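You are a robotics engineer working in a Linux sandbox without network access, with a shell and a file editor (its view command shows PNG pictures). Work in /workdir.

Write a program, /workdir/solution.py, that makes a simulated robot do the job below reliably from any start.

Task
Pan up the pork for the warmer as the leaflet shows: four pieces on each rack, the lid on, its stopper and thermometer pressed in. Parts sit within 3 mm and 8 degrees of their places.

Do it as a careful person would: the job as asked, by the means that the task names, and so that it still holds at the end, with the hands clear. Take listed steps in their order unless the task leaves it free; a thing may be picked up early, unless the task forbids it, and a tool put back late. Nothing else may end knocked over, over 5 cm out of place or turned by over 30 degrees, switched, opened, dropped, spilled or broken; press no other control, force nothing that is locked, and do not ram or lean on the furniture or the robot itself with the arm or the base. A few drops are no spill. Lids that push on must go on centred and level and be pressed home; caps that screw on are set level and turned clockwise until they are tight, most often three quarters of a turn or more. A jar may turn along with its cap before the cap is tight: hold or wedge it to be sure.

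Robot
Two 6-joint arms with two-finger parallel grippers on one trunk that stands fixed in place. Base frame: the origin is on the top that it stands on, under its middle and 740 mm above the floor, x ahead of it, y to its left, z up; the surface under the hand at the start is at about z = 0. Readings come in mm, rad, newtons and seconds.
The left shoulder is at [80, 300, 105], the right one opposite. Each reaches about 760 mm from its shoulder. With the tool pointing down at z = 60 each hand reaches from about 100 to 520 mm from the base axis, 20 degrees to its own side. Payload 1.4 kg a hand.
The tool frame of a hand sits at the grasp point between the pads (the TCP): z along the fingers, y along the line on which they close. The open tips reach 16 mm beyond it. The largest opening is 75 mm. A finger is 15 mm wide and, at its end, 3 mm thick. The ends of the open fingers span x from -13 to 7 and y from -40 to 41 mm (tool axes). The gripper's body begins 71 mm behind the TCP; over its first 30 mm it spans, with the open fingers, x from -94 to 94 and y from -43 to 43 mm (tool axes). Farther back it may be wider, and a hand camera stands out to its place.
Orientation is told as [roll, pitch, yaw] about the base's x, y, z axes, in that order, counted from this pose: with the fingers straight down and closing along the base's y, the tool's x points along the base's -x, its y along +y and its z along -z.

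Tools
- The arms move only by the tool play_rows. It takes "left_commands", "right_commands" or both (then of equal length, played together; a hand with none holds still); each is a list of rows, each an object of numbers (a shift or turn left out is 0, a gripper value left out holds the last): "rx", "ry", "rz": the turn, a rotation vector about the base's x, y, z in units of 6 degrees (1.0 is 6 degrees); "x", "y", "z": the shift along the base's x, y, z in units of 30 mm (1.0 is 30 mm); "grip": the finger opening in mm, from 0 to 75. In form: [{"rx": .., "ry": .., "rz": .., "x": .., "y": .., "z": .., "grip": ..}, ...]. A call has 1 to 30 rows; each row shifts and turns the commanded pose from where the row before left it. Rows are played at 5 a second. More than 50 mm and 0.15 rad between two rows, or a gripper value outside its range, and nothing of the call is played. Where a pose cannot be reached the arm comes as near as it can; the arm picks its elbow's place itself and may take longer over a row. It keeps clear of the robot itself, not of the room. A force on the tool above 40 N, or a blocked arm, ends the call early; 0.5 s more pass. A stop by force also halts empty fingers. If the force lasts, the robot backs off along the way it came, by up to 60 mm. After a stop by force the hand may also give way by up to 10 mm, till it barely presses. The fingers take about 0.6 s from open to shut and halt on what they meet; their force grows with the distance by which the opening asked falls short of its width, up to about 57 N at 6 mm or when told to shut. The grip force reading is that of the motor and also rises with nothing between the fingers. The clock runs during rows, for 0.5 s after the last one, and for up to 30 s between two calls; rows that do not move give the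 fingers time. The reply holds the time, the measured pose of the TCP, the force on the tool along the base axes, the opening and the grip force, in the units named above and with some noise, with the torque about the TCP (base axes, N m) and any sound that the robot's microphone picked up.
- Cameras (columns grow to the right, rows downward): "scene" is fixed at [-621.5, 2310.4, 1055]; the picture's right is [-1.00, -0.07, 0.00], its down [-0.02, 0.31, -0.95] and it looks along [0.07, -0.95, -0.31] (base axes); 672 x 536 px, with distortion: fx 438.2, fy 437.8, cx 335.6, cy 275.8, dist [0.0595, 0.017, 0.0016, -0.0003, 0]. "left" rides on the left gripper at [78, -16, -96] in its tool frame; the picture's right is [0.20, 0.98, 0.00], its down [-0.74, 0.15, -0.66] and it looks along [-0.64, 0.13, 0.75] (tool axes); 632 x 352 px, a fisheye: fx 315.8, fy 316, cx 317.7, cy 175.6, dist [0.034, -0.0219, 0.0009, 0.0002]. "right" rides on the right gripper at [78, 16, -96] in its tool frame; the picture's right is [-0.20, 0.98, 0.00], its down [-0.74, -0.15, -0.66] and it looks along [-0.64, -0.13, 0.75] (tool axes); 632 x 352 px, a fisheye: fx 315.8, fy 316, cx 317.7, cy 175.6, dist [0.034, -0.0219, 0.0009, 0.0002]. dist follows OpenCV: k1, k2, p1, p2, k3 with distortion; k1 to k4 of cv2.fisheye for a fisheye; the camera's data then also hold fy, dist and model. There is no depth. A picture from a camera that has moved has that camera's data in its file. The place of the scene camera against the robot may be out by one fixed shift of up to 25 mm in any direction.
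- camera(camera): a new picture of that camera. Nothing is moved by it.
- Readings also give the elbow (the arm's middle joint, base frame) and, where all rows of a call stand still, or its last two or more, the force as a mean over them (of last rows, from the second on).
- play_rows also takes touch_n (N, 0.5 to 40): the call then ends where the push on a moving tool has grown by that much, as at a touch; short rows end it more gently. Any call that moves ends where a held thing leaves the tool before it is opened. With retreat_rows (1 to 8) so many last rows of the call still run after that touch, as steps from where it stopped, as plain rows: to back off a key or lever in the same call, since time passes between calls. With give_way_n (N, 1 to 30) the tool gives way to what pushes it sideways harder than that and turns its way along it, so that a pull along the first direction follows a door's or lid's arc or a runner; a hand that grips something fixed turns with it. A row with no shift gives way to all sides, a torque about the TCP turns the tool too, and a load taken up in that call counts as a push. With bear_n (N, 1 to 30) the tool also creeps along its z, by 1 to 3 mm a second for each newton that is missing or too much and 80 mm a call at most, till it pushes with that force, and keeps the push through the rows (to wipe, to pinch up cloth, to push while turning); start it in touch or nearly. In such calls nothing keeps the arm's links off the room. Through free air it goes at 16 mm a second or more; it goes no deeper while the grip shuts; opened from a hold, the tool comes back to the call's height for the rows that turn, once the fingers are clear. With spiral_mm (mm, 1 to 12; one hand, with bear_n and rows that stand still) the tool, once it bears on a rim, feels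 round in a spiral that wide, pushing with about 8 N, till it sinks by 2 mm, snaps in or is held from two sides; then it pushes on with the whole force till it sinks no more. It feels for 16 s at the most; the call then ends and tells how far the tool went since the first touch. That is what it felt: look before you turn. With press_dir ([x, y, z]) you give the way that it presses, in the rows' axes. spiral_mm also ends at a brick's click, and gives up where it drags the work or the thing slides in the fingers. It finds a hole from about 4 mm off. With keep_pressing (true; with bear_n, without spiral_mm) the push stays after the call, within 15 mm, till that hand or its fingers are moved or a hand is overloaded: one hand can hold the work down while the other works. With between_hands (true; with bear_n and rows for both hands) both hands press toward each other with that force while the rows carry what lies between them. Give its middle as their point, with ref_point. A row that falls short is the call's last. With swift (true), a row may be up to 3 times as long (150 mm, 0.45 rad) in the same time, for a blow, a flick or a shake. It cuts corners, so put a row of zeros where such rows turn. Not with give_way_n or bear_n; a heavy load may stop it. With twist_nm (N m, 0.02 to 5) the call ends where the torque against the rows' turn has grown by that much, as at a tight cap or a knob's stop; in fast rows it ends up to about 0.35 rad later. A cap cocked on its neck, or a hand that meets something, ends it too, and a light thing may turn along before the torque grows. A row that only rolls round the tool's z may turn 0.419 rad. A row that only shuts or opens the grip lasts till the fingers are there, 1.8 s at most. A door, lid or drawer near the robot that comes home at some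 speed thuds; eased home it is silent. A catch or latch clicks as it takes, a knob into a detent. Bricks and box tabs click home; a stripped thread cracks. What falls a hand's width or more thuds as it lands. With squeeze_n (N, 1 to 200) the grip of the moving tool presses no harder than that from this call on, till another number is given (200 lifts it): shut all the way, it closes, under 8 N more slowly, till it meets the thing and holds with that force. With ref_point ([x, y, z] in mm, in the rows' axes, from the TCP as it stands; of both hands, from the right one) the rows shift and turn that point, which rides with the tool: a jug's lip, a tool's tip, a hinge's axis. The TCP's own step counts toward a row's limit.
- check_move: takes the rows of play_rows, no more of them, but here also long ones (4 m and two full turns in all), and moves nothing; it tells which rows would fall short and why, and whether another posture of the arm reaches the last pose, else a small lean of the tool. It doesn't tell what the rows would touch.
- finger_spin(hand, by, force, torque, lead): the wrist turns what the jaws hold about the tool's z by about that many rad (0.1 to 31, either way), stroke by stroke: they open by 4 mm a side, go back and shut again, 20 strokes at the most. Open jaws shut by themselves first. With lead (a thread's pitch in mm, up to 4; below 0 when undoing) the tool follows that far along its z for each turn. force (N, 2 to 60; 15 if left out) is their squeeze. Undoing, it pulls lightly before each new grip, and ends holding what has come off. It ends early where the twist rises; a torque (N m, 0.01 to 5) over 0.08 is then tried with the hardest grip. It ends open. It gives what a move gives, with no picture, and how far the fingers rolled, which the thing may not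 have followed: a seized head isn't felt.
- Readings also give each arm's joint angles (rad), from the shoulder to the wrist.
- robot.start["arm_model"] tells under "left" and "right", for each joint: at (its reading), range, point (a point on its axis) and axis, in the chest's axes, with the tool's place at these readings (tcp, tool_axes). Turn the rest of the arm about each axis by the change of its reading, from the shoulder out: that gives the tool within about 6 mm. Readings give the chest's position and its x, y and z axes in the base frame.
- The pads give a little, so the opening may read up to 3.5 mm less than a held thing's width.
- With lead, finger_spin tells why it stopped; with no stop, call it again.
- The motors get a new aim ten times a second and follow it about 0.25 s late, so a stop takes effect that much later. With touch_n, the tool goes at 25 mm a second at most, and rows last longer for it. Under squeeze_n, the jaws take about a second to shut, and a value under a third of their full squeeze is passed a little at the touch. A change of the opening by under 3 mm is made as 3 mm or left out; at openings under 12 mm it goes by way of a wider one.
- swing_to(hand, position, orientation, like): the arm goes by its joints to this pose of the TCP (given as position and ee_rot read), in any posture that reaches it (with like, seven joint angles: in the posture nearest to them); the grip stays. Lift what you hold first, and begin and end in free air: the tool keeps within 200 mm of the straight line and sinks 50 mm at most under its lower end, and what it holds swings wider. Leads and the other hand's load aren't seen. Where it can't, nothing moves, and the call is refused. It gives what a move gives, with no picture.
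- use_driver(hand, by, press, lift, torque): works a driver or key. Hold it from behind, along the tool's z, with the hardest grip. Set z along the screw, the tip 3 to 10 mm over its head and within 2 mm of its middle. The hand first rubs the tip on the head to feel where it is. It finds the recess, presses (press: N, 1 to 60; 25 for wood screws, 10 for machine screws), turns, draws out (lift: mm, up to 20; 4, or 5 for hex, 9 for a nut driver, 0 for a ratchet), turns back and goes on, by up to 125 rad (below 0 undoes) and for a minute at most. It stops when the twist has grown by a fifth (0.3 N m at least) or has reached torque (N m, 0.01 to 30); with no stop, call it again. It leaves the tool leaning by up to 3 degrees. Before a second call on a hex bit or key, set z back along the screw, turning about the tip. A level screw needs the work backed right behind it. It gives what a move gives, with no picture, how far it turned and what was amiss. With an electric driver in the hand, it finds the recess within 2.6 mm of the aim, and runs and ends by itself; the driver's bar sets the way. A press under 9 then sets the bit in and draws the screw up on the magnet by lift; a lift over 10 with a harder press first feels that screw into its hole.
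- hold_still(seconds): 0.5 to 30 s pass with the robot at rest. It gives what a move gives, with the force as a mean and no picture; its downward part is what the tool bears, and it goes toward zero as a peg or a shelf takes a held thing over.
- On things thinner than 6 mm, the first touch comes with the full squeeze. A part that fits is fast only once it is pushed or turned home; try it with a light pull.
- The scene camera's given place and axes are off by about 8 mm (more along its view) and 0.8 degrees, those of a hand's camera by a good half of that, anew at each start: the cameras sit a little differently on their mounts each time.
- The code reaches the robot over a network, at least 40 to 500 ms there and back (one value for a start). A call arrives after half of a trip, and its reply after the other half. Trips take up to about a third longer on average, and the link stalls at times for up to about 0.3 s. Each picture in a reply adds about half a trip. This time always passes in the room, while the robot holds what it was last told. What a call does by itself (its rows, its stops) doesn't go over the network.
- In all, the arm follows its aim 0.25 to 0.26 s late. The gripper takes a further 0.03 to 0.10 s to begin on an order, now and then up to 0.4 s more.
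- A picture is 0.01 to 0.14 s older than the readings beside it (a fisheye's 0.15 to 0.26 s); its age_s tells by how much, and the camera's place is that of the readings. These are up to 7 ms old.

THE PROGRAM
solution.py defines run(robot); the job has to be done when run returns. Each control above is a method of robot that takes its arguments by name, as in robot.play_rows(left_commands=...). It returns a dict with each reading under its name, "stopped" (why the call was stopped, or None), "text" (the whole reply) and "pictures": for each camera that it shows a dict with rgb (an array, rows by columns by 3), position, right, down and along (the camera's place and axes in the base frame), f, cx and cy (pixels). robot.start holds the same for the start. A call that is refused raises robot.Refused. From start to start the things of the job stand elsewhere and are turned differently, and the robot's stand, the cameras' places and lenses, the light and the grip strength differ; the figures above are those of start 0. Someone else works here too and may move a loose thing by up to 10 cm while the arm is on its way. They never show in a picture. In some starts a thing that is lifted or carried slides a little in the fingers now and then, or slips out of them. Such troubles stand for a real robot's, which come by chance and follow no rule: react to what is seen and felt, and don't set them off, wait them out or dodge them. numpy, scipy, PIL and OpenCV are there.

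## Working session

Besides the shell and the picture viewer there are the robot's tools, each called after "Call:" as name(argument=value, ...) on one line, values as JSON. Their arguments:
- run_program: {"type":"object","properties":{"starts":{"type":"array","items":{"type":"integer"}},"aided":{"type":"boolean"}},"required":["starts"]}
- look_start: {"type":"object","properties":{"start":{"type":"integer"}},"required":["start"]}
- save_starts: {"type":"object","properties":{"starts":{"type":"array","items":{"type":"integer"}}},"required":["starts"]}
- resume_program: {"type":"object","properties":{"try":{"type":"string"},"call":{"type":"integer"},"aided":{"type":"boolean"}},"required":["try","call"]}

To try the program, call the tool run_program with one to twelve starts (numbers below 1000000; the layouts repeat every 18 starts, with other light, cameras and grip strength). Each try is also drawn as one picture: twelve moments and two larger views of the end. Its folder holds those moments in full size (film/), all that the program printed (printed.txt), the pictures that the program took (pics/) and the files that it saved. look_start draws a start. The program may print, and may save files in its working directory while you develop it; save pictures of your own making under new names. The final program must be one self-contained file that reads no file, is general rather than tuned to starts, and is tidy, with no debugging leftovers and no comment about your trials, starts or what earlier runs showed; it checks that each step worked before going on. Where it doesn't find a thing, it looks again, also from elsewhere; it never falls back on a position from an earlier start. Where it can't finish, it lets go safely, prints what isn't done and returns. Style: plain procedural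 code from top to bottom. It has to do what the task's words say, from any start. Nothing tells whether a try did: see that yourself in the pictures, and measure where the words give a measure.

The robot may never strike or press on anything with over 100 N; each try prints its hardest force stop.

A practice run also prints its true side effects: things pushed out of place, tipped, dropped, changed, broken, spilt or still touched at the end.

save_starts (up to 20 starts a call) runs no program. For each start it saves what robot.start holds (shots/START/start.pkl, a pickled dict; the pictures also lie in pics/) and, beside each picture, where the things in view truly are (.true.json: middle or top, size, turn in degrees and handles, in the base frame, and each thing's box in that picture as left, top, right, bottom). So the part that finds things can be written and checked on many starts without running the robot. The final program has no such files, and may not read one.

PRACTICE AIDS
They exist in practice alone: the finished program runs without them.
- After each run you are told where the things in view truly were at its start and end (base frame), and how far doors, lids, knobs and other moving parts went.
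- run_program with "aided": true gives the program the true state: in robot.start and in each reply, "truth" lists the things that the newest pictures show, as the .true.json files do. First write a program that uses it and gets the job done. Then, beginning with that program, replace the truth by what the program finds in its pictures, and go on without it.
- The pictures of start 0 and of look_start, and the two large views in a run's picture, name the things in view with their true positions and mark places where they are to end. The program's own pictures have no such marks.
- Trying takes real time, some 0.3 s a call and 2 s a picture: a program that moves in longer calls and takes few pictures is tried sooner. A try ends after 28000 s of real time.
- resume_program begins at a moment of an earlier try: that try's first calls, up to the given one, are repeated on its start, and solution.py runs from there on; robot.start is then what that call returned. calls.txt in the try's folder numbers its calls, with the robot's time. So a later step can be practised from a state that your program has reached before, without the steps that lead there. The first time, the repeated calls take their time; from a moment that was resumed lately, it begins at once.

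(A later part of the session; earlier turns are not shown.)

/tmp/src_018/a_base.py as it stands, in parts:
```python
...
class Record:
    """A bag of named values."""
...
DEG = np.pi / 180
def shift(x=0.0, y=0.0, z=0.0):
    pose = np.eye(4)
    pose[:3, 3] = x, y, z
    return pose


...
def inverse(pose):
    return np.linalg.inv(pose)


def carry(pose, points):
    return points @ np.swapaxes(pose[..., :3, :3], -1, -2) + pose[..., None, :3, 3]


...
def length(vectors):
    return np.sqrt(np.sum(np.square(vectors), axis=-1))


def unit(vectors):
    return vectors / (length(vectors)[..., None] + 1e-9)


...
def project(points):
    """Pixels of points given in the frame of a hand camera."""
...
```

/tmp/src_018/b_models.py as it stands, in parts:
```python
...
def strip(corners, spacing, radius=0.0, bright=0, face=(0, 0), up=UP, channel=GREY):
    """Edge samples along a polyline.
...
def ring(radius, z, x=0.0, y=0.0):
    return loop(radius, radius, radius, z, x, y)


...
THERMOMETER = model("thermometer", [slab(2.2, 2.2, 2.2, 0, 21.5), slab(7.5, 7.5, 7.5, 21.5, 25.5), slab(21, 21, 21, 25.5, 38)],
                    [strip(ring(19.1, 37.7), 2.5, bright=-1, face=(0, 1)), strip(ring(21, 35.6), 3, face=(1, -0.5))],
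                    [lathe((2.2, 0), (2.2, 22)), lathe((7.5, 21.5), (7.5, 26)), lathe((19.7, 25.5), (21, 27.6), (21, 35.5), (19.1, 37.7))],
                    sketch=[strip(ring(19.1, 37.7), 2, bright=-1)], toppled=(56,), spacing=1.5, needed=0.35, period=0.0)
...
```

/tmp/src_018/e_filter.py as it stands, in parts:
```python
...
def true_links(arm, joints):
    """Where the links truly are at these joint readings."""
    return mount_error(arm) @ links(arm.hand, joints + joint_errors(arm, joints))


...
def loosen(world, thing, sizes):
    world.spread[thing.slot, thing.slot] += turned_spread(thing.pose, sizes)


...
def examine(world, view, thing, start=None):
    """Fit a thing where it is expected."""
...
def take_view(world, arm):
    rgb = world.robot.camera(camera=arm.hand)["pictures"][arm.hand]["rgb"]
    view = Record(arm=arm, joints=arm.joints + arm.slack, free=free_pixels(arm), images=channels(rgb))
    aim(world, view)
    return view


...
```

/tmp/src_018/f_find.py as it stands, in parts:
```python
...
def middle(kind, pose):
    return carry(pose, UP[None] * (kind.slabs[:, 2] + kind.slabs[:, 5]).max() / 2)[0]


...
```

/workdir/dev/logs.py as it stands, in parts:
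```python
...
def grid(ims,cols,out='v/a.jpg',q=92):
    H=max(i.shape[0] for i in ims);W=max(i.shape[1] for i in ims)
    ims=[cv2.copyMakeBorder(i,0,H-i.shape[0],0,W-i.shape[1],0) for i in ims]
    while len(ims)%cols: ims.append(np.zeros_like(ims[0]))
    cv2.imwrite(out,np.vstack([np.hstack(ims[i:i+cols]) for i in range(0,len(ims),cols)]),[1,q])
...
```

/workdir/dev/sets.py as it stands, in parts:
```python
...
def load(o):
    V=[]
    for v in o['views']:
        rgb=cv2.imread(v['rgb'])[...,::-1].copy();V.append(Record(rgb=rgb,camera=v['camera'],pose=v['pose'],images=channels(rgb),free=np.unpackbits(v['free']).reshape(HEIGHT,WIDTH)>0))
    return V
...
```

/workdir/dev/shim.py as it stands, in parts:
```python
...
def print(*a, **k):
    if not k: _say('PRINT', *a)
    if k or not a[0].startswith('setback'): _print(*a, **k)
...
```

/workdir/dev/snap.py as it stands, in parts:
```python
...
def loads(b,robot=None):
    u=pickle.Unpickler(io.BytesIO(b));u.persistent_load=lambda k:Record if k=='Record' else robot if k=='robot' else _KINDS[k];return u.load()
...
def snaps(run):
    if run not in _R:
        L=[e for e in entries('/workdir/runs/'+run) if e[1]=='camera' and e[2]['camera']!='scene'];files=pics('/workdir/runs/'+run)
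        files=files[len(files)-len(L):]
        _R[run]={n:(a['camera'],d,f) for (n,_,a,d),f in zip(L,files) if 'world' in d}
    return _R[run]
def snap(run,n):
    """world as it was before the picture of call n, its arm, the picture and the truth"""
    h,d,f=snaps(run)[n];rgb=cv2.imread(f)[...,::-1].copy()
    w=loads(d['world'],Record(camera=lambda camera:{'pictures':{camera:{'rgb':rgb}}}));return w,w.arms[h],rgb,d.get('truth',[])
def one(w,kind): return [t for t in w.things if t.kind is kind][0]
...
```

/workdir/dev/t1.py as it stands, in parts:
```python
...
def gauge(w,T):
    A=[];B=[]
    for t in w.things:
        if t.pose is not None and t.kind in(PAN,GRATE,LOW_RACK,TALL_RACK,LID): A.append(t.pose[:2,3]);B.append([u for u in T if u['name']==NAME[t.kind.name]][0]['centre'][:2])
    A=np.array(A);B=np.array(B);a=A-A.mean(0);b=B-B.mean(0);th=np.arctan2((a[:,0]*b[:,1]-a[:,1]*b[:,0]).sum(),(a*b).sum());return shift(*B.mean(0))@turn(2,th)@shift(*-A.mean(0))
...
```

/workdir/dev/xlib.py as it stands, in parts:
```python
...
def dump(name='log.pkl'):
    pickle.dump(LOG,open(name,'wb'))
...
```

```bash
cd /workdir; f(){ awk -v a=$2 -v b=$3 '{n=substr($1,2)+0; if(n>=a&&n<=b)print}' runs/$1/dev.txt | cut -c1-${4:-200}; }; f 020_start48 73 78 500; echo; f 020_start48 220 232; echo;  f 020_start48 308 329;  f 020_start48 352 380; echo;  f 020_start40 80 92; echo; f 020_start37 62 80
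```

```text
[73 167s]   look sto:0.7/0.89/1 hol:0.5/0.74/3 | stopper True err [ 1.6 -0.2  0.3] yaw 0.0 tilt 1/0
[73 167s]   REST stopper err [ 1.8 -0.2  0.2] yaw 0.0 tilt 1/0
[73 167s] INSPECT stopper 15 err [ 1.  -0.3  0.7] yaw 0.0 tilt 1/0 => err [ 1.8 -0.2  0.2] yaw 0.0 tilt 1/0
[73 167s] PLAN left stopper 15 [583.  21.   1.] -> [487. 148.   0.] RELAY cost 8.9 lean 44 tilt -1 true 0 cpu 75
[75 175s]   look gra:0.5/0.82/2 sto:0.7/0.78/2 the:0.4/0.41/4 hol:0.8/0.86/4 | stopper True err [ 1.6  0.8 -0. ] yaw 0.0 tilt 1/0
[77 180s]   TEXT stopped in row 7 (left hand): the arm was blocked (upper arm on something outside); the commanded pose is now the measured one | ['the left upper arm leant on something, up to 42 N', 'hardest press of base, trunk or arm so far: 42 N', 'stops so far: 1'] [[0.0, 0.2, 0.0]]
[77 180s] PRINT setback: the left arm was stopped: stopped in row 7 (left hand): the arm was blocked (upper arm on something outside); the commanded pose is now the measured one
[77 180s] RECOVER <run_path>.Setback: the left arm was stopped: stopped in row 7 (left hand): the arm was blocked (upper arm on something outside); the commanded pose is now the measured one
[78 181s]   grip (26,) 25.7 0.0

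[220 423s]   look gra:0.2/0.87/5 the:1.0/0.55/2 hol:0.6/0.75/4 | thermometer True err [ 1.4 -1.   0.4] yaw -0.0 tilt 1/0
[220 423s]   REST thermometer err [ 1.5 -0.9  0.4] yaw -0.0 tilt 1/0
[220 423s] INSPECT thermometer 16 err [ 0.9 -1.2  0.3] yaw -0.0 tilt 2/0 => err [ 1.5 -0.9  0.4] yaw -0.0 tilt 1/0
[220 423s] PLAN right thermometer 16 [621. -72.   0.] -> [262. 191. 113.]  cost 1.8 lean 40 tilt -1 true 0 cpu 92
[222 430s]   look the:1.0/0.76/7 hol:0.7/0.69/10 | thermometer True err [0.9 0.  0.5] yaw -0.0 tilt 1/0
[225 434s]   look the:1.0/0.58/5 hol:0.6/0.81/14 | None
[226 436s]   settle 1  [-0.7  1.9  2.2] [-0.4  1.1 -0.6] 0.3 deg [-1.1, -0.4, -0.8]
[227 437s]   grip (0, 200) 40.3 52.3
[229 440s] PRINT setback: out of the right arm's reach
[229 440s] RECOVER <run_path>.Setback: out of the right arm's reach
[231 442s]   settle 1  [ 0.  0. 12.] [ 0.1 -0.2 -1.1] 0.2 deg [0.8, -0.2, -0.7]
[232 444s]   settle 1  [ 0.  0. 12.] [0.2 0.  1.1] 0.0 deg [2.5, 1.3, 0.2]

[308 731s]   look the:1.0/0.70/0 hol:0.3/0.61/5 | thermometer True err [ 3.1  0.7 -1.1] yaw 0.0 tilt 57/56
[308 731s]   REST thermometer err [ 3.3  0.6 -1.2] yaw 0.0 tilt 57/56
[308 731s] INSPECT thermometer 16 err [ 1.6  1.1 -1. ] yaw 0.0 tilt 57/56 => err [ 3.3  0.6 -1.2] yaw 0.0 tilt 57/56
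[308 731s] PLAN right thermometer 16 [632. -67.   0.] -> [490. 210.   2.] RELAY cost 12.6 lean 41 tilt -2 true 56 cpu 292
[310 753s]   look the:0.7/0.50/9 hol:0.9/0.66/14 | thermometer True err [ 1.2  1.2 -0.4] yaw 0.0 tilt 57/56
[313 757s]   look the:0.7/0.62/4 hol:0.8/0.58/14 | None
[317 763s]   settle 4  [-1.2  1.3 -0.1] [-0.6  0.7 -0.4] 0.1 deg [0.4, -0.2, -0.4]
[318 764s]   grip (0, 200) 40.3 52.5
[322 770s]   held True [-0.2 -0.7 -0.2] [ 0.7 -0.9  0.7] err [ 3.3  0.9 -0.8] yaw 0.0 tilt 58/55
[322 770s]   look pan:0.2/0.42/9 | None
[323 772s]   settle 1  [ 2.4 -3.6  5.1] [0.5 0.8 1.6] 0.5 deg [-1.2, -1.4, -0.7]
[323 772s] PRINT setback: out of the right arm's reach
[326 775s]   held True [-0.4 -0.1 -0.1] [ 0.1 -0.6  0.1] err [ 0.3  1.1 -2.4] yaw 0.0 tilt 56/54
[326 775s]   look  | None
[327 776s]   settle 1  [-3.4  4.3 -1.2] [ 0.1 -1.5 -4.3] 0.4 deg [-0.2, 0.8, -0.5]
[327 776s] PRINT setback: out of the right arm's reach
[328 778s] PRINT setback: the thermometer can't be set down as it is held
[329 779s] PRINT setback: the thermometer can't be set down as it is held
[352 806s] PRINT setback: the thermometer can't be set down as it is held
[355 810s]   held True [2.7 0.8 0.6] [-0.9  4.3 -0.8] err [-3.8  1.5 -2.9] yaw 0.0 tilt 53/54
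[355 810s]   look pan:0.2/0.41/7 | None
[357 813s]   settle 2 BLOCKED [ 2.8 -0.   6.7] [ -8.8  -0.6 -24.9] 3.5 deg [-3.5, -3.2, -0.6]
[359 815s]   held True [-0.1 -0.1 -0.1] [ 0.1 -0.1  0.3] err [ 2.4 -0.9 -2.2] yaw 0.0 tilt 56/57
[359 815s]   look pan:0.2/0.85/4 | None
[361 818s]   settle 2  [-2.7  2.2 -3.7] [0.1 0.1 0.9] 0.4 deg [0.7, 0.2, -0.8]
[372 832s]   settle 10  [0.6 0.2 8.8] [-2.9  1.4 -2.3] 0.5 deg [0.2, 0.6, -1.1]
[373 833s]   grip (58,) 58.1 0.1
[376 836s]   look the:1.0/0.57/3 pan:0.2/0.75/4 | thermometer True err [ 2.1 -1.  -0.8] yaw 0.0 tilt 55/56
[378 840s]   look the:1.0/0.52/4 | thermometer True err [ 1.7 -1.1 -1. ] yaw 0.0 tilt 56/56
[380 843s]   look the:1.0/0.40/1 | thermometer True err [ 1.7 -1.  -1.2] yaw 0.0 tilt 57/56
[380 843s]   REST thermometer err [ 1.4 -1.  -1.3] yaw 0.0 tilt 57/56
[380 843s] INSPECT thermometer 16 err [ 2.1 -1.  -0.8] yaw 0.0 tilt 55/56 => err [ 1.4 -1.  -1.3] yaw 0.0 tilt 57/56
[380 843s] PLAN left thermometer 16 [538. 193.   0.] -> [261. 191. 113.]  cost 2.1 lean 30 tilt 9 true 56 cpu 298

[80 194s]   look sto:1.0/0.84/1 | stopper True err [0.3 0.5 1.3] yaw -0.0 tilt 2/0
[80 194s]   REST stopper err [0.2 0.4 1.4] yaw -0.0 tilt 2/0
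[80 194s] INSPECT stopper 15 err [0.5 0.8 1.1] yaw -0.0 tilt 2/0 => err [0.2 0.4 1.4] yaw -0.0 tilt 2/0
[80 194s] PLAN left stopper 15 [608.  24.   2.] -> [321. 337. 126.]  cost 2.6 lean 41 tilt 1 true 0 cpu 68
[82 200s]   look sto:1.0/0.89/1 the:1.0/0.57/4 hol:0.7/0.63/10 | stopper True err [0.3 0.8 0.9] yaw -0.0 tilt 1/0
[85 205s]   look sto:1.0/0.87/2 the:1.0/0.57/2 hol:0.4/0.91/10 | None
[87 208s]   settle 2  [ 0.7  1.3 -0.3] [0.6 1.1 0.4] 0.2 deg [-0.1, 0.1, 1.2]
[88 209s]   grip (0, 200) 15.6 55.4
[90 213s] PRINT setback: out of the left arm's reach
[90 213s] RECOVER <run_path>.Setback: out of the left arm's reach
[92 215s]   settle 1  [ 0.  0. 12.] [ 1.  -0.3  1.6] 0.2 deg [-0.4, 0.2, -0.8]

[63 146s]   settle 3  [ 2.8  1.1 -6.2] [-0.1 -0.5  0.9] 0.0 deg [-0.9, 0.4, -5.9]
[66 150s]   settle 2  [-1.5  0.3  1.1] [-0.1  0.2  0.8] 0.3 deg [0.3, -0.6, -4.7]
[67 151s]   grip (44,) 44.4 0.0
[70 154s]   look lid:0.4/0.58/2 | lid True err [-0.6 -1.2 -2.7] yaw -1.0 tilt 1/0
[70 154s] PLACED lid [1.  1.8 1.2] TRUE off [1. 0.] z [55.0, 168.0] yaw 1 tilt 0
[72 160s]   look lid:0.7/0.60/3 | lid True err [-0.8 -1.2 -3.2] yaw -0.8 tilt 1/0
[74 166s]   look lid:0.8/0.74/5 | lid True err [-0.8 -1.1 -3.8] yaw -1.0 tilt 1/0
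[74 166s] INSPECT lid 4 err [-0.6 -1.2 -2.7] yaw -1.0 tilt 1/0 => err [-0.8 -1.1 -3.8] yaw -1.0 tilt 1/0 [1.8 3.  1.2] TRUE off [1. 0.] z [55.0, 168.0] yaw 1 tilt 0
[77 175s]   look gra:0.2/0.72/10 sto:1.0/0.97/1 | stopper True err [0.8 0.7 1.7] yaw 0.0 tilt 1/0
[79 178s]   look sto:1.0/0.90/2 hol:0.6/0.82/5 | stopper True err [1.  1.  0.8] yaw 0.0 tilt 1/0
[79 178s]   REST stopper err [1.  1.3 0.7] yaw 0.0 tilt 1/0
[79 178s] INSPECT stopper 15 err [1.1 0.3 1.7] yaw 0.0 tilt 1/0 => err [1.  1.3 0.7] yaw 0.0 tilt 1/0
[79 178s] PLAN left lid 4 [318. 250.  52.] -> [320. 251.  55.]  cost 0.8 lean 27 tilt 27 true 0 cpu 63
```

```bash
cd /workdir; cat > dev/f.sh <<'E'
#!/bin/bash
# f.sh run lo hi [width]
awk -v a=$2 -v b=$3 '{n=substr($1,2)+0; if(n>=a&&n<=b)print}' /workdir/runs/$1/dev.txt | cut -c1-${4:-200}
E
chmod +x dev/f.sh; dev/f.sh 020_start44 88 230 150; grep "look" runs/020_start48/dev.txt | grep -o "the!:[^ ]*" | tr '\n' ' '
```

```text
[88 215s] DROP stopper
[89 216s]   grip (26,) 26.5 0.1
[90 217s]   grip (0,) 0.0 38.7
[92 223s]   held False [0. 0. 0.] [0. 0. 0.] err [404.5 259.1  50.4] yaw 0.0 tilt 0/105
[92 223s]   look lid!:0.4/0.37/11 | None
[93 224s]   settle 1  [4.3 0.6 2.8] [-0.4 -1.4 -0.1] 0.3 deg [-0.1, 0.1, 1.1]
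[95 227s]   held False [0. 0. 0.] [0. 0. 0.] err [410.8 259.   16. ] yaw 0.0 tilt 0/105
[95 227s]   look lid!:0.2/0.37/2 | None
[98 231s]   settle 3  [-1.1  1.   1.7] [-0.7  0.4  0.2] 0.1 deg [-0.4, -0.1, 0.5]
[105 241s]   settle 6  [-0.7  0.1  1.6] [-1.   0.2  0.1] 0.2 deg [0.7, 0.9, 0.1]
[106 242s]   grip (31,) 30.8 0.0
[109 246s]   FOLLOW stopper 15 False [0. 0. 0.] err [408.8 261.4   2.2] yaw 0.0 tilt 0/105
[109 246s]   look lid!:0.7/0.25/10 sto!:1.0/0.00/0 | stopper False err [408.8 261.4   2.2] yaw 0.0 tilt 0/105
[111 251s]   FOLLOW stopper 15 False [0. 0. 0.] err [408.8 261.4   2.2] yaw 0.0 tilt 0/105
[111 251s]   look lid:0.3/0.56/4 sto!:1.0/0.00/0 | stopper False err [408.8 261.4   2.2] yaw 0.0 tilt 0/105
[113 254s]   FOLLOW stopper 15 False [0. 0. 0.] err [408.8 261.4   2.2] yaw 0.0 tilt 0/105
[113 254s]   look gra:0.2/0.43/3 lid:0.4/0.50/8 sto!:1.0/0.00/0 pan:0.2/0.95/0 | stopper False err [408.8 261.4   2.2] yaw 0.0 tilt 0/105
[115 257s]   FOLLOW stopper 15 False [0. 0. 0.] err [408.8 261.4   2.2] yaw 0.0 tilt 0/105
[115 257s]   look gra:0.2/0.90/1 lid:0.7/0.51/2 sto!:1.0/0.00/0 | stopper False err [408.8 261.4   2.2] yaw 0.0 tilt 0/105
[118 268s]   FOLLOW stopper 15 False [0. 0. 0.] err [408.8 261.4   2.2] yaw 0.0 tilt 0/105
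[118 268s]   look gra:0.4/0.76/2 sto!:1.0/0.00/0 | stopper False err [408.8 261.4   2.2] yaw 0.0 tilt 0/105
[120 274s]   FOLLOW stopper 15 False [0. 0. 0.] err [408.8 261.4   2.2] yaw 0.0 tilt 0/105
[120 274s]   look sto!:1.0/0.00/0 | stopper False err [408.8 261.4   2.2] yaw 0.0 tilt 0/105
[207 443s]   look gra:0.2/0.56/9 sto:0.6/0.70/1 the:1.0/0.45/7 hol:0.3/0.35/1 | stopper True err [-0.7 -2.6 -0.9] yaw -0.0 tilt 106/105
[209 446s]   look gra:0.4/0.64/2 sto:1.0/0.73/2 the:0.9/0.37/8 hol:0.3/0.61/2 | stopper True err [-0.2 -2.6 -1.1] yaw -0.0 tilt 106/105
[209 446s]   REST stopper err [-0.2 -2.6 -1. ] yaw -0.0 tilt 106/105
[209 446s] INSPECT stopper 15 err [-1.2 -2.1 -0.5] yaw -0.0 tilt 106/105 => err [-0.2 -2.6 -1. ] yaw -0.0 tilt 106/105
[209 446s] CLEARING stopper 10
[211 460s]   look gra:0.4/0.64/2 sto:0.8/0.79/0 the:1.0/0.43/25 hol:0.3/0.48/10 | thermometer True err [ 1.8 -1.   0.2] yaw -0.0 tilt 1/0
[213 463s]   look sto:0.6/0.70/1 the:1.0/0.52/0 | thermometer True err [ 1.7 -1.   0.2] yaw -0.0 tilt 1/0
[213 463s]   REST thermometer err [ 1.9 -1.  -0. ] yaw -0.0 tilt 1/0
[213 463s] INSPECT thermometer 16 err [ 1.7 -0.8  0.7] yaw -0.0 tilt 1/0 => err [ 1.9 -1.  -0. ] yaw -0.0 tilt 1/0
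[213 463s] CLEARING stopper 10
[213 463s] PLAN right thermometer 16 [ 570. -185.   -0.] -> [147. 111.   2.] RELAY cost 11.4 lean 41 tilt 1 true 0 cpu 109
[215 476s]   FOLLOW thermometer 16 True [-3.1 24.1 -1.8] err [ 0.3 10.  -7.3] yaw -0.0 tilt 45/0
[215 476s]   look gra:0.5/0.66/2 sto:0.6/0.80/2 the!:1.0/0.31/1 hol:0.3/0.56/0 the:1.0/0.51/11 | thermometer True err [ 0.3 10.  -7.3] yaw -0.0 tilt 4
[215 476s] CLEARING stopper 10
[217 486s]   look gra:0.3/0.57/2 sto:0.6/0.58/1 the:1.0/0.43/21 hol:0.2/0.37/0 | thermometer True err [ 0.4 11.8 -5.8] yaw -0.0 tilt 49/0
[219 489s]   FOLLOW thermometer 16 True [  4.1 -27.6  -0.3] err [ 2.1 -1.6  0.3] yaw -0.0 tilt 0/0
[219 489s]   look gra:0.2/0.55/3 sto:0.7/0.82/1 the!:0.9/0.05/17 the:1.0/0.48/0 | thermometer True err [ 2.1 -1.6  0.3] yaw -0.0 tilt 0/0
[219 489s]   REST thermometer err [ 2.2 -1.4  0.1] yaw -0.0 tilt 0/0
[219 489s] INSPECT thermometer 16 err [ 0.3 10.  -7.3] yaw -0.0 tilt 45/0 => err [ 2.2 -1.4  0.1] yaw -0.0 tilt 0/0
[219 489s] CLEARING stopper 10
[219 489s] PLAN right thermometer 16 [ 570. -185.    0.] -> [485. 173.   2.] RELAY cost 10.3 lean 24 tilt -0 true 0 cpu 128
[221 507s]   FOLLOW thermometer 16 False [0. 0. 0.] err [ 2.3 -1.5  0.1] yaw -0.0 tilt 0/0
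[221 507s]   look gra:0.3/0.61/3 sto:0.7/0.76/2 the!:1.0/0.28/9 hol:0.5/0.51/2 | thermometer False err [ 2.3 -1.5  0.1] yaw -0.0 tilt 0/0
[221 507s] PRINT setback: the thermometer is not seen before the hand
[221 507s] RECOVER <run_path>.Setback: the thermometer is not seen before the hand
[222 508s]   grip (58,) 58.5 0.1
[224 510s]   look gra:0.2/0.54/2 sto:0.8/0.79/1 the:1.0/0.42/18 hol:0.2/0.83/2 | thermometer True err [ 2.7 -1.7 -5.7] yaw -0.0 tilt 0/0
[226 514s]   look sto:0.6/0.59/2 the:1.0/0.62/8 hol:1.0/0.66/7 | thermometer True err [ 2.9 -0.8 -1.7] yaw -0.0 tilt 1/0
[226 514s]   REST thermometer err [ 3.  -0.7 -2.1] yaw -0.0 tilt 1/0
[226 514s] INSPECT thermometer 16 err [ 2.3 -1.5  0.1] yaw -0.0 tilt 0/0 => err [ 3.  -0.7 -2.1] yaw -0.0 tilt 1/0
[226 514s] CLEARING stopper 10
[226 514s] PLAN right thermometer 16 [ 571. -184.   -2.] -> [475. 161.   2.] RELAY cost 10.6 lean 17 tilt -0 true 0 cpu 139
[228 530s]   FOLLOW thermometer 16 True [-21.8 -11.5   0.4] err [-2.5  9.3 -6.8] yaw -0.0 tilt 42/0
[228 530s]   look gra:0.5/0.66/2 sto:0.9/0.78/2 the!:1.0/0.29/3 hol:0.2/0.47/3 the:1.0/0.47/14 | thermometer True err [-2.5  9.3 -6.8] yaw -0.0 tilt 4
[228 530s] CLEARING stopper 0
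[228 530s] PRINT not done: stopper on the lid
[228 530s] PRINT not done: thermometer on the lid
[229 535s] END real 615 s, cpu 140 s
the!:1.0/0.33/9 the!:1.0/0.10/11 the!:1.0/0.02/10 the!:0.7/0.27/10 the!:1.0/0.33/3 the!:0.8/0.28/3 the!:1.0/0.21/8 the!:0.8/0.18/4 the!:0.8/0.29/3 the!:1.0/0.26/4 the!:1.0/0.19/2 the!:1.0/0.10/21 the!:1.0/0.24/18 the!:0.8/0.27/8 the!:1.0/0.23/12 the!:0.7/0.24/6 the!:0.8/0.23/14 the!:1.0/0.31/3 
```

```bash
cd /workdir; cat src/d_search.py; OMP_NUM_THREADS=1 python3 dev/snap.py thermometer 020_start44 221 224 020_start48 245 254
```

```text
# ------------------------------------------------------------------ searching a picture

CELL, MARGIN = 6.0, 40
DIRECTIONS = np.arange(12) * np.pi / 12


def ground(centre, radius, z, cell):
    """A level square grid of points, indexed by x and then by y."""
    steps = np.arange(-radius, radius, cell) + cell / 2
    x, y = np.meshgrid(centre[0] + steps, centre[1] + steps, indexing="ij")
    return np.stack([x, y, np.full_like(x, z)], -1)


def edge_maps(view, channel, centre, radius, z):
    """Per direction and per cell of a level plane: how clearly a step up, a step down, a bar or any step shows."""
    points = ground(centre, radius, z, CELL / 2)
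    seen = in_picture(view, points) & (length(points - view.camera[:3, 3]) < 750)
    flat = sample(view.images[channel], project(carry(inverse(view.camera), points)))
    dx, dy, dxx, dyy, dxy = (cv2.Sobel(flat, -1, in_y, in_x, scale=0.25)
                             for in_x, in_y in ((1, 0), (0, 1), (2, 0), (0, 2), (1, 1)))
    slope, twist = np.hypot(dx, dy) + 1e-6, np.hypot(dxx - dyy, 2 * dxy) + 1e-6
    step_size = np.tanh(slope / 0.15) * seen
    bar_size = np.tanh(np.maximum(twist - dxx - dyy, 0) / 0.4) * seen
    maps = []
    for angle in np.float32(DIRECTIONS):
        cosine = (dx * np.cos(angle) + dy * np.sin(angle)) / slope
        double = ((dyy - dxx) * np.cos(2 * angle) - 2 * dxy * np.sin(2 * angle)) / twist
        layers = [size * np.maximum(1 - (1 - agreement) / fade, 0) for size, agreement, fade in
                  ((step_size, cosine, 0.1), (step_size, -cosine, 0.1), (bar_size, double, 0.4))]
        maps.append([cv2.dilate(layer, np.ones((4, 4)))[1::2, 1::2] for layer in layers])
    maps = np.array(maps)
    maps = np.concatenate([maps, maps[:, :2].max(1, keepdims=True)], 1)
    return np.int8(100 * (maps - 0.6 * maps.mean(0)))


def template(kind, rest):
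    """About a hundred edge samples that show from anywhere above a thing."""
    if kind.sketch:
        return carry_edges(rest, np.vstack(kind.sketch))
    edges = edges_of(kind, rest, shift(z=2000))
    if kind.bodies:
        edges[len(kind.edges):, 2] = edges[len(kind.edges):, 2].mean()
    edges = edges[edges[:, 11] >= 0]
    return edges[::max(len(edges) // 110, 1)]


def search(view, kind, rest, centre, radius, count, cache):
    """The turns and level shifts of the pose rest, within radius of centre, that best explain a picture."""
    size = 2 * round(radius / CELL)
    edges = template(kind, rest)
    levels = [(kind.channel, z) for z in np.round(edges[:, 2] / 16 + 0.01) * 16]
    for channel, z in set(levels) - set(cache):
        cache[channel, z] = edge_maps(view, channel, centre, (size / 2 + MARGIN) * CELL, z)
    normals = np.cross(edges[:, 3:6], UP)
    polarity = np.sign(np.sum(normals * edges[:, 6:9], 1))
    yaws = np.arange(0, kind.period + 0.01, 4 * DEG) if rest[2, 2] > 0.99 else np.arange(0, 360, 12) * DEG
    scores = np.zeros((len(yaws), size, size), np.int16)
    for score, yaw in zip(scores, yaws):
        cells = np.rint(carry(turn(2, yaw), edges[:, :3])[:, :2] / CELL).astype(int) + MARGIN
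        facing = np.rint((np.arctan2(normals[:, 1], normals[:, 0]) + yaw + np.pi * (polarity < 0)) * 12 / np.pi) % 24
        layers = np.where(edges[:, 12] > 0, 2, np.where(polarity == 0, 3, facing // 12))
        for (i, j), level, direction, layer in zip(cells.tolist(), levels, (facing % 12).astype(int), layers.astype(int)):
            score += cache[level][direction, layer, i:i + size, j:j + size]
    best, best_yaw, poses = scores.max(0), yaws[scores.argmax(0)], []
    while len(poses) < count and best.max() > 15 * len(edges):
        i, j = np.unravel_index(best.argmax(), best.shape)
        x, y = centre[:2] + (np.array([i, j]) - size / 2 + 0.5) * CELL
        poses.append(shift(x, y) @ turn(2, best_yaw[i, j]) @ rest)
        best[max(i - 4, 0):i + 5, max(j - 4, 0):j + 5] = 0
    return poses
```

View /workdir/v/a.jpg

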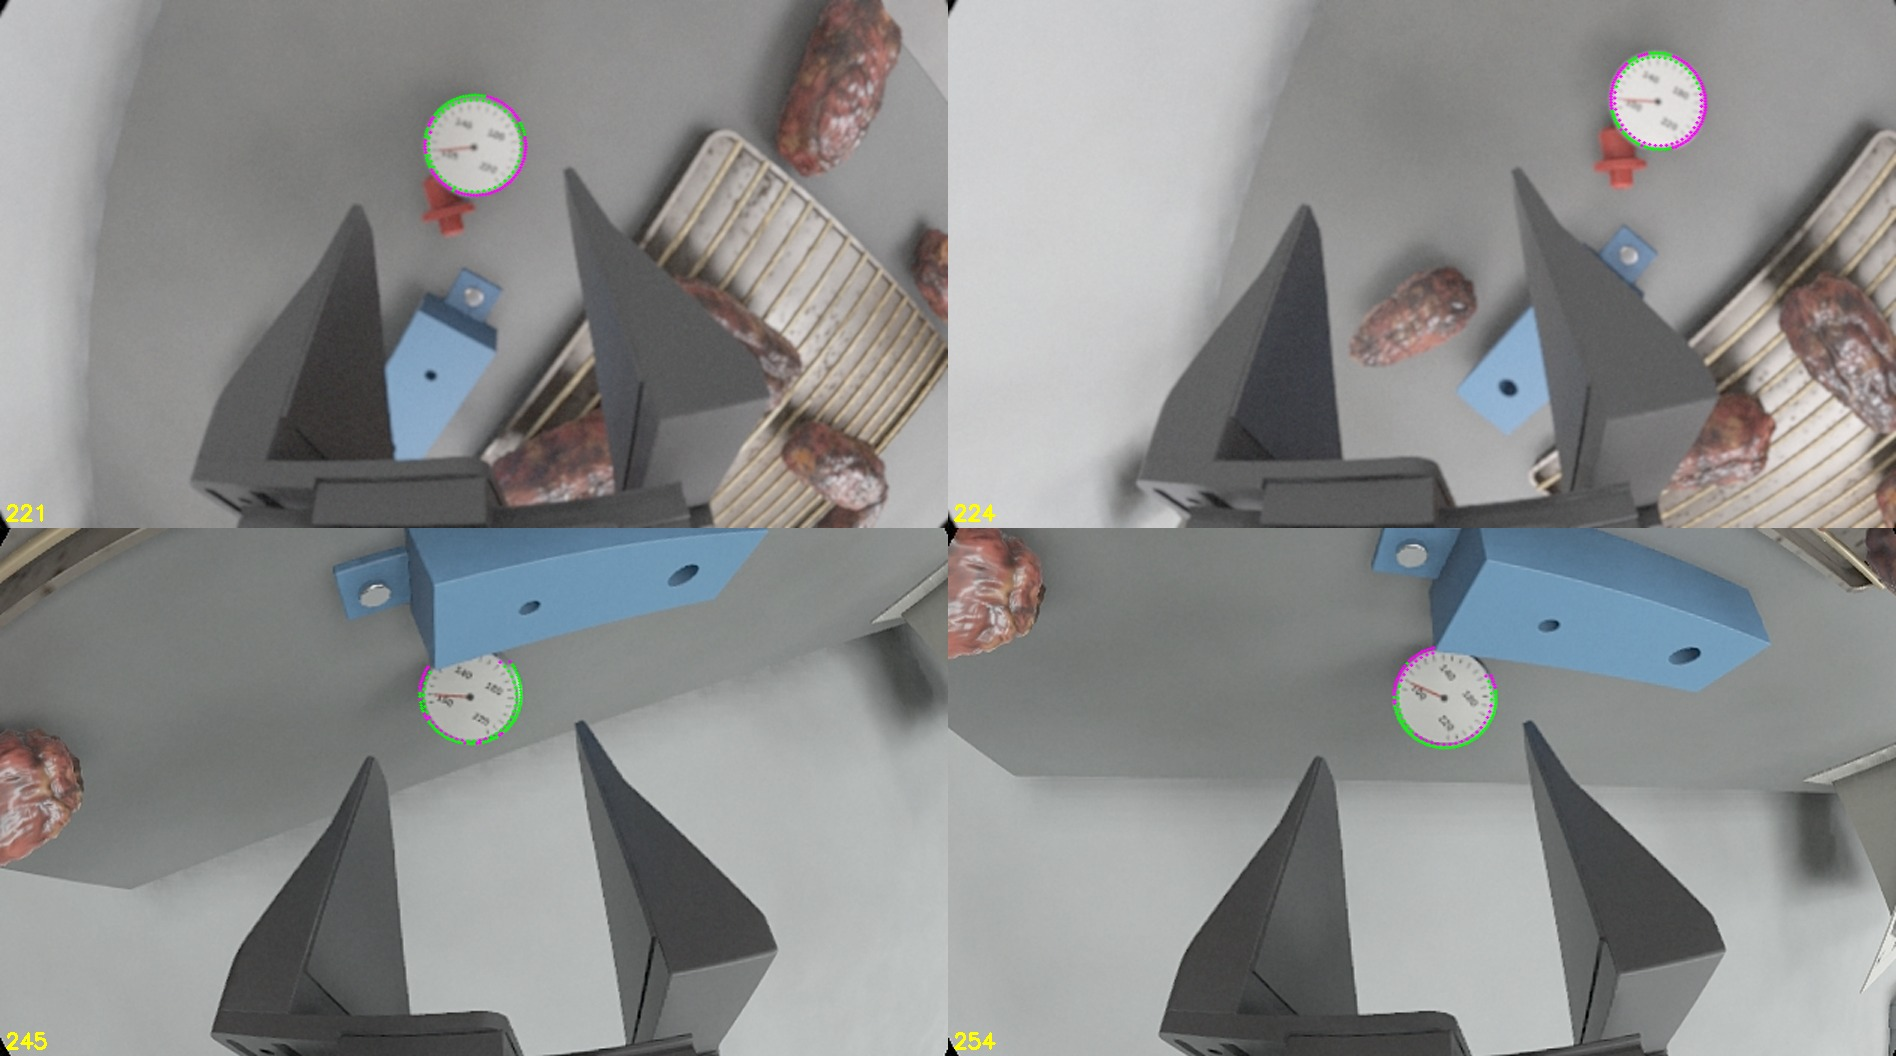

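```bash
cd /workdir; cat > dev/t2.py <<'E'
# collect near views of the free thermometer
from snap import *
import glob,os
out=[]
for p in sorted(glob.glob('/workdir/runs/0[12][0-9]_start*')):
    run=os.path.basename(p)
    if run<'014' or run[:3]=='019' or not os.path.exists(p+'/log.pkl'): continue
    try: S=snaps(run)
    except Exception as e: print(run,e);continue
    c=0
    for n,(h,d,f) in S.items():
        u=[u for u in d.get('truth',[]) if u['name']=='pan thermometer']
        if not u: continue
        w=loads(d['world']);t=one(w,THERMOMETER);a=w.arms[h]
        if t.pose is None or a.held is t or not hasattr(w,'gauge'): continue
        cam=true_links(a,a.joints)[6]@a.camera
        if length(cam[:3,3]-t.pose[:3,3])>300: continue
        u=u[0]
        if length(middle(THERMOMETER,w.gauge@t.pose)-u['centre'])>7 or abs(np.arccos(t.pose[2,2])/DEG-u['tilt'])>6: continue
        out.append((run,n,u['tilt'],t.place is not None));c+=1
    _R=None
    print(run,c,end='; ',flush=True)
pickle.dump(out,open('/workdir/dev/th.pkl','wb'));print(len(out))
E
OMP_NUM_THREADS=1 python3 dev/t2.py; python3 - <<'E'
import sys; sys.path.insert(0,'/workdir/dev')
from snap import *
ims=[]
for run,n in (('020_start44',221),('020_start44',224),('020_start48',245),('020_start48',254),('018_start39',111),('020_start37',230)):
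    w,arm,rgb,T=snap(run,n);v=take_view(w,arm);t=one(w,THERMOMETER);p=project(carry(inverse(v.camera)@t.pose,np.array([[0,0,37.]])))[0].astype(int)
    ims.append(cv2.resize(np.pad(rgb,((60,60),(60,60),(0,0)))[p[1]+10:p[1]+110,p[0]+10:p[0]+110,::-1],None,fx=5,fy=5,interpolation=cv2.INTER_CUBIC))
grid(ims,3)
E
```

```text
014_start18 24; 014_start22 1; 014_start29 11; 014_start31 0; 015_start19 24; 015_start20 11; 015_start21 5; 015_start23 2; 015_start24 1; 015_start25 33; 015_start26 9; 015_start27 12; 015_start28 8; 015_start30 4; 015_start32 8; 015_start34 9; 016_start36 24; 016_start37 12; 016_start40 22; 016_start41 15; 016_start42 9; 016_start43 31; 016_start44 19; 016_start45 0; 016_start46 9; 016_start48 4; 016_start49 6; 016_start52 14; 017_start22 1; 017_start37 11; 017_start39 0; 017_start43 0; 017_start44 0; 017_start45 5; 017_start48 11; 017_start53 2; 018_start36 10; 018_start39 7; 018_start42 10; 018_start43 0; 020_start37 14; 020_start40 15; 020_start44 13; 020_start48 52; 478
```

View /workdir/v/a.jpg

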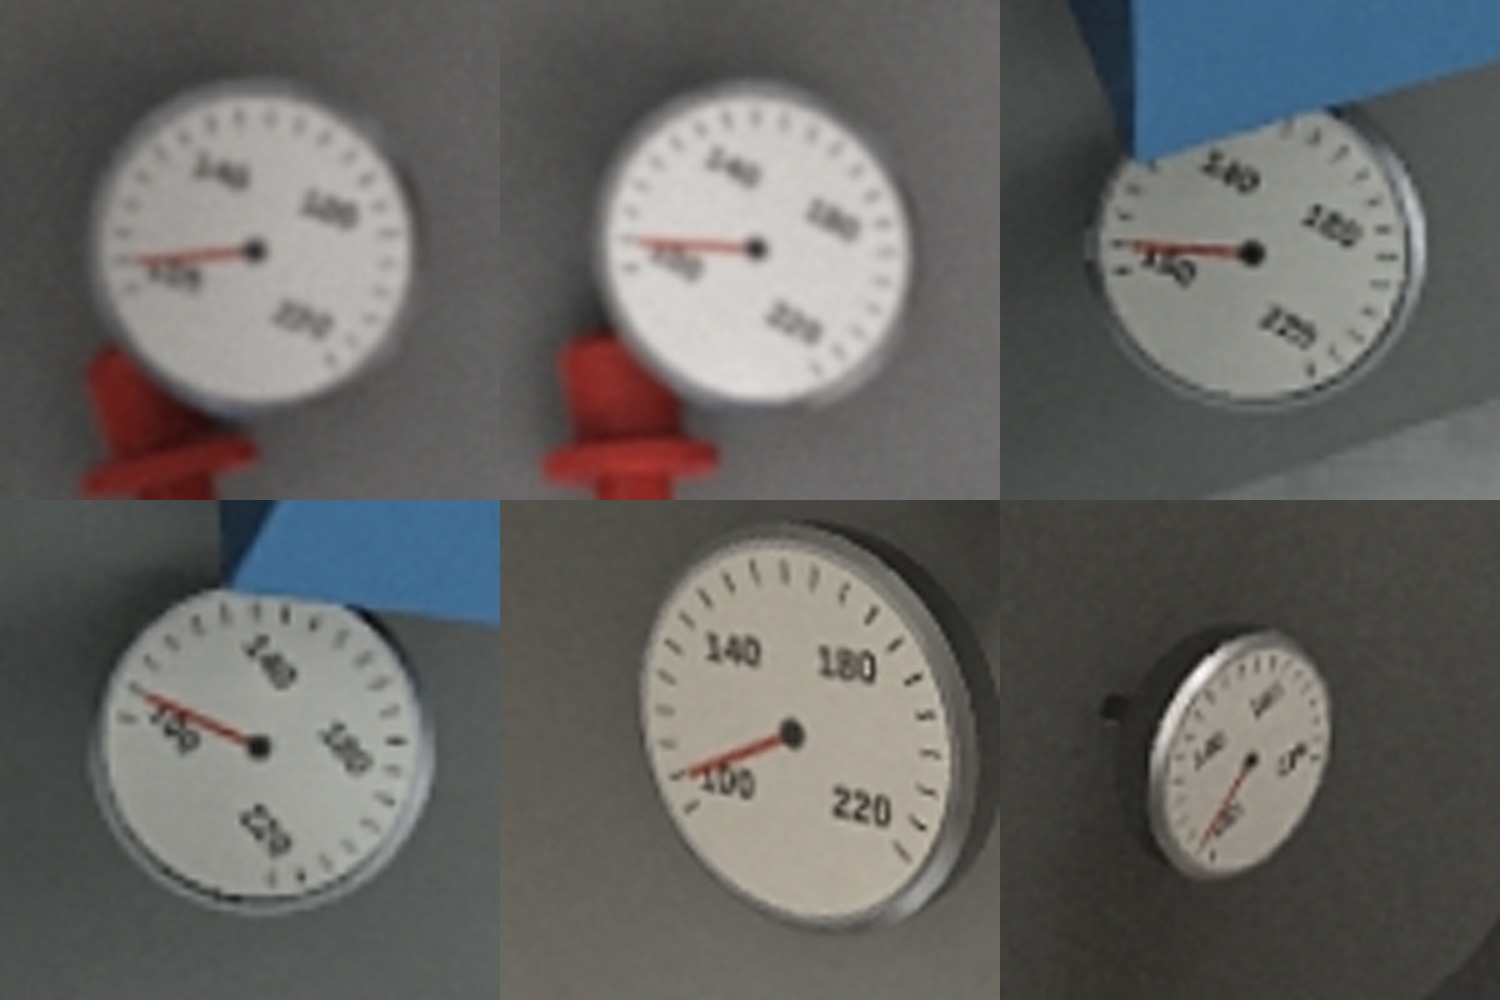

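```bash
cd /workdir; cat > dev/t3.py <<'E'
from snap import *
import lib,sys
S=pickle.load(open('/workdir/dev/th.pkl','rb'))
def variant(face,out,rim,r=19.1):
    k=Record(**vars(THERMOMETER));e=[strip(ring(r,37.7),face,bright=-1,face=(0,1))]+([strip(ring(21,35.6),rim,face=(1,-.5))] if rim else [])
    k.edges=np.vstack(e);k.spacing=out;return k
V={'now':(variant(2.5,1.5,3),1),'dense':(variant(1,2,0),1),'dense+rim':(variant(1,2,4),1),'denser':(variant(.7,2,0),1),'now g2':(variant(2.5,1.5,3),2),'dense g2':(variant(1,2,0),2),'dense g1.5':(variant(1,2,0),1.5),'dense g3':(variant(1,2,0),3),'dense 19.4':(variant(1,2,0,19.4),1.5),'dense 18.8':(variant(1,2,0,18.8),1.5)}
R={k:[] for k in V};rng=np.random.default_rng(0)
for run,n,tilt,placed in S[int(sys.argv[1])::2]:
    w,arm,rgb,T=snap(run,n);v=take_view(w,arm);t=one(w,THERMOMETER);g=v.images[0].copy();p0=t.pose;loosen(w,t,np.array([1,1,1,.01,.01,.01]))
    back=unit(v.camera[:3,3]-p0[:3,3])@p0[:3,2];a=rng.uniform(0,6.3)
    for name,(k,gain) in V.items():
        t.kind=k;v.images[0]=g*gain;t.pose=p0;f=examine(w,v,t)
        t.pose=shift(60*np.cos(a),60*np.sin(a))@p0;h=examine(w,v,t)
        R[name].append((f.share,f.score,f.surprise,h.share,h.score,back,tilt,length(f.step[:2]) if f.share else 0,f.step[2] if f.share else 0))
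pickle.dump(R,open(f'/tmp/t3_{sys.argv[1]}.pkl','wb'))
E
export OMP_NUM_THREADS=1; python3 dev/t3.py 0 & python3 dev/t3.py 1; wait; python3 - <<'E'
import pickle,numpy as np
np.set_printoptions(precision=2,suppress=True,linewidth=200)
A,B=[pickle.load(open(f'/tmp/t3_{i}.pkl','rb')) for i in (0,1)]
for k in A:
    r=np.array(A[k]+B[k]);p=r[r[:,0]>.6];n=r[r[:,3]>.6]
    print('%-11s'%k,*[(len(q),np.percentile(q[:,1],[2,10,50])) for q in (p[p[:,5]>.85],p[(p[:,5]<=.85)&(p[:,5]>.35)],p[p[:,5]<=.35])],'neg',np.percentile(n[:,4],[50,90,98,100]),'step %.2f %.2f'%(np.median(p[:,7]),np.median(p[:,8])))
E
```

```text
now         (91, array([0.11, 0.17, 0.39])) (159, array([0.29, 0.54, 0.65])) (24, array([0.42, 0.54, 0.65])) neg [0.02 0.07 0.16 0.31] step 1.45 -0.87
dense       (91, array([0.41, 0.45, 0.55])) (161, array([0.36, 0.5 , 0.7 ])) (24, array([0.45, 0.52, 0.66])) neg [0.03 0.09 0.23 0.52] step 1.63 -0.70
dense+rim   (91, array([0.41, 0.45, 0.55])) (162, array([0.33, 0.52, 0.72])) (24, array([0.43, 0.51, 0.69])) neg [0.03 0.09 0.17 0.49] step 1.56 -0.71
denser      (91, array([0.41, 0.55, 0.61])) (160, array([0.38, 0.52, 0.71])) (24, array([0.42, 0.5 , 0.67])) neg [0.03 0.1  0.25 0.57] step 1.79 -0.63
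now g2      (91, array([0.03, 0.16, 0.4 ])) (160, array([0.36, 0.59, 0.72])) (24, array([0.5 , 0.54, 0.73])) neg [0.03 0.07 0.16 0.37] step 1.42 -0.78
dense g2    (91, array([0.41, 0.47, 0.58])) (162, array([0.41, 0.52, 0.76])) (24, array([0.49, 0.53, 0.76])) neg [0.04 0.12 0.21 0.6 ] step 1.63 -0.64
dense g1.5  (91, array([0.41, 0.46, 0.58])) (161, array([0.39, 0.52, 0.74])) (24, array([0.48, 0.53, 0.74])) neg [0.04 0.11 0.23 0.58] step 1.62 -0.67
dense g3    (91, array([0.35, 0.46, 0.58])) (162, array([0.42, 0.53, 0.78])) (24, array([0.41, 0.53, 0.72])) neg [0.05 0.14 0.21 0.65] step 1.64 -0.62
dense 19.4  (91, array([0.21, 0.32, 0.49])) (161, array([0.4 , 0.51, 0.7 ])) (24, array([0.49, 0.54, 0.73])) neg [0.04 0.11 0.21 0.58] step 2.00 -1.43
dense 18.8  (91, array([0.44, 0.5 , 0.66])) (162, array([0.37, 0.51, 0.76])) (24, array([0.47, 0.52, 0.75])) neg [0.03 0.11 0.24 0.57] step 1.49 0.22
```

```bash
cd /workdir; sed -i "s/^V={.*/V={f'{r} {rim} g{g}':(variant(1,2,rim,r),g) for r in (18.5,18.8) for rim in (0,4) for g in (1,2)}/; s/^R={k/S+=2*[('018_start39',134,56,0),('018_start39',139,56,0),('018_start39',141,56,0),('019_start39',30,56,0),('019_start39',34,56,0)]\nR={k/" dev/t3.py; export OMP_NUM_THREADS=1; python3 dev/t3.py 0 & python3 dev/t3.py 1; wait; python3 - <<'E'
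import pickle,numpy as np
np.set_printoptions(precision=2,suppress=True,linewidth=200)
A,B=[pickle.load(open(f'/tmp/t3_{i}.pkl','rb')) for i in (0,1)]
for k in A:
    r=np.array(A[k][:-5]+B[k][:-5]);p=r[r[:,0]>.6];n=r[r[:,3]>.6]
    print('%-11s'%k,*[np.percentile(q[:,1],[2,10,50]) for q in (p[p[:,5]>.85],p[(p[:,5]<=.85)&(p[:,5]>.35)],p[p[:,5]<=.35])],'neg',np.percentile(n[:,4],[50,90,98,100]),'step %.2f %.2f'%(np.median(p[:,7]),np.median(p[:,8])),np.array(A[k][-5:])[:,1])
E
```

```text
18.5 0 g1   [0.41 0.46 0.61] [0.31 0.48 0.69] [0.44 0.49 0.69] neg [0.02 0.09 0.23 0.51] step 1.70 1.11 [0.39 0.26 0.3  0.21 0.33]
18.5 0 g2   [0.46 0.5  0.67] [0.35 0.53 0.75] [0.48 0.51 0.79] neg [0.04 0.12 0.2  0.58] step 1.69 1.23 [0.45 0.26 0.32 0.37 0.25]
18.5 4 g1   [0.41 0.46 0.61] [0.3  0.47 0.7 ] [0.42 0.52 0.7 ] neg [0.02 0.08 0.17 0.48] step 1.62 0.96 [0.31 0.19 0.26 0.29 0.29]
18.5 4 g2   [0.46 0.5  0.67] [0.31 0.54 0.75] [0.47 0.5  0.77] neg [0.03 0.11 0.18 0.56] step 1.66 1.10 [0.38 0.2  0.33 0.35 0.23]
18.8 0 g1   [0.44 0.48 0.61] [0.34 0.5  0.71] [0.44 0.49 0.67] neg [0.03 0.09 0.24 0.52] step 1.49 0.20 [0.39 0.26 0.3  0.21 0.35]
18.8 0 g2   [0.45 0.52 0.67] [0.37 0.51 0.78] [0.48 0.52 0.77] neg [0.04 0.12 0.22 0.6 ] step 1.51 0.33 [0.45 0.26 0.32 0.37 0.24]
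18.8 4 g1   [0.44 0.48 0.61] [0.33 0.51 0.73] [0.43 0.5  0.71] neg [0.03 0.08 0.19 0.49] step 1.38 0.11 [0.31 0.19 0.26 0.29 0.29]
18.8 4 g2   [0.45 0.52 0.67] [0.37 0.56 0.78] [0.49 0.51 0.77] neg [0.04 0.1  0.18 0.58] step 1.37 0.21 [0.38 0.2  0.33 0.35 0.22]
```

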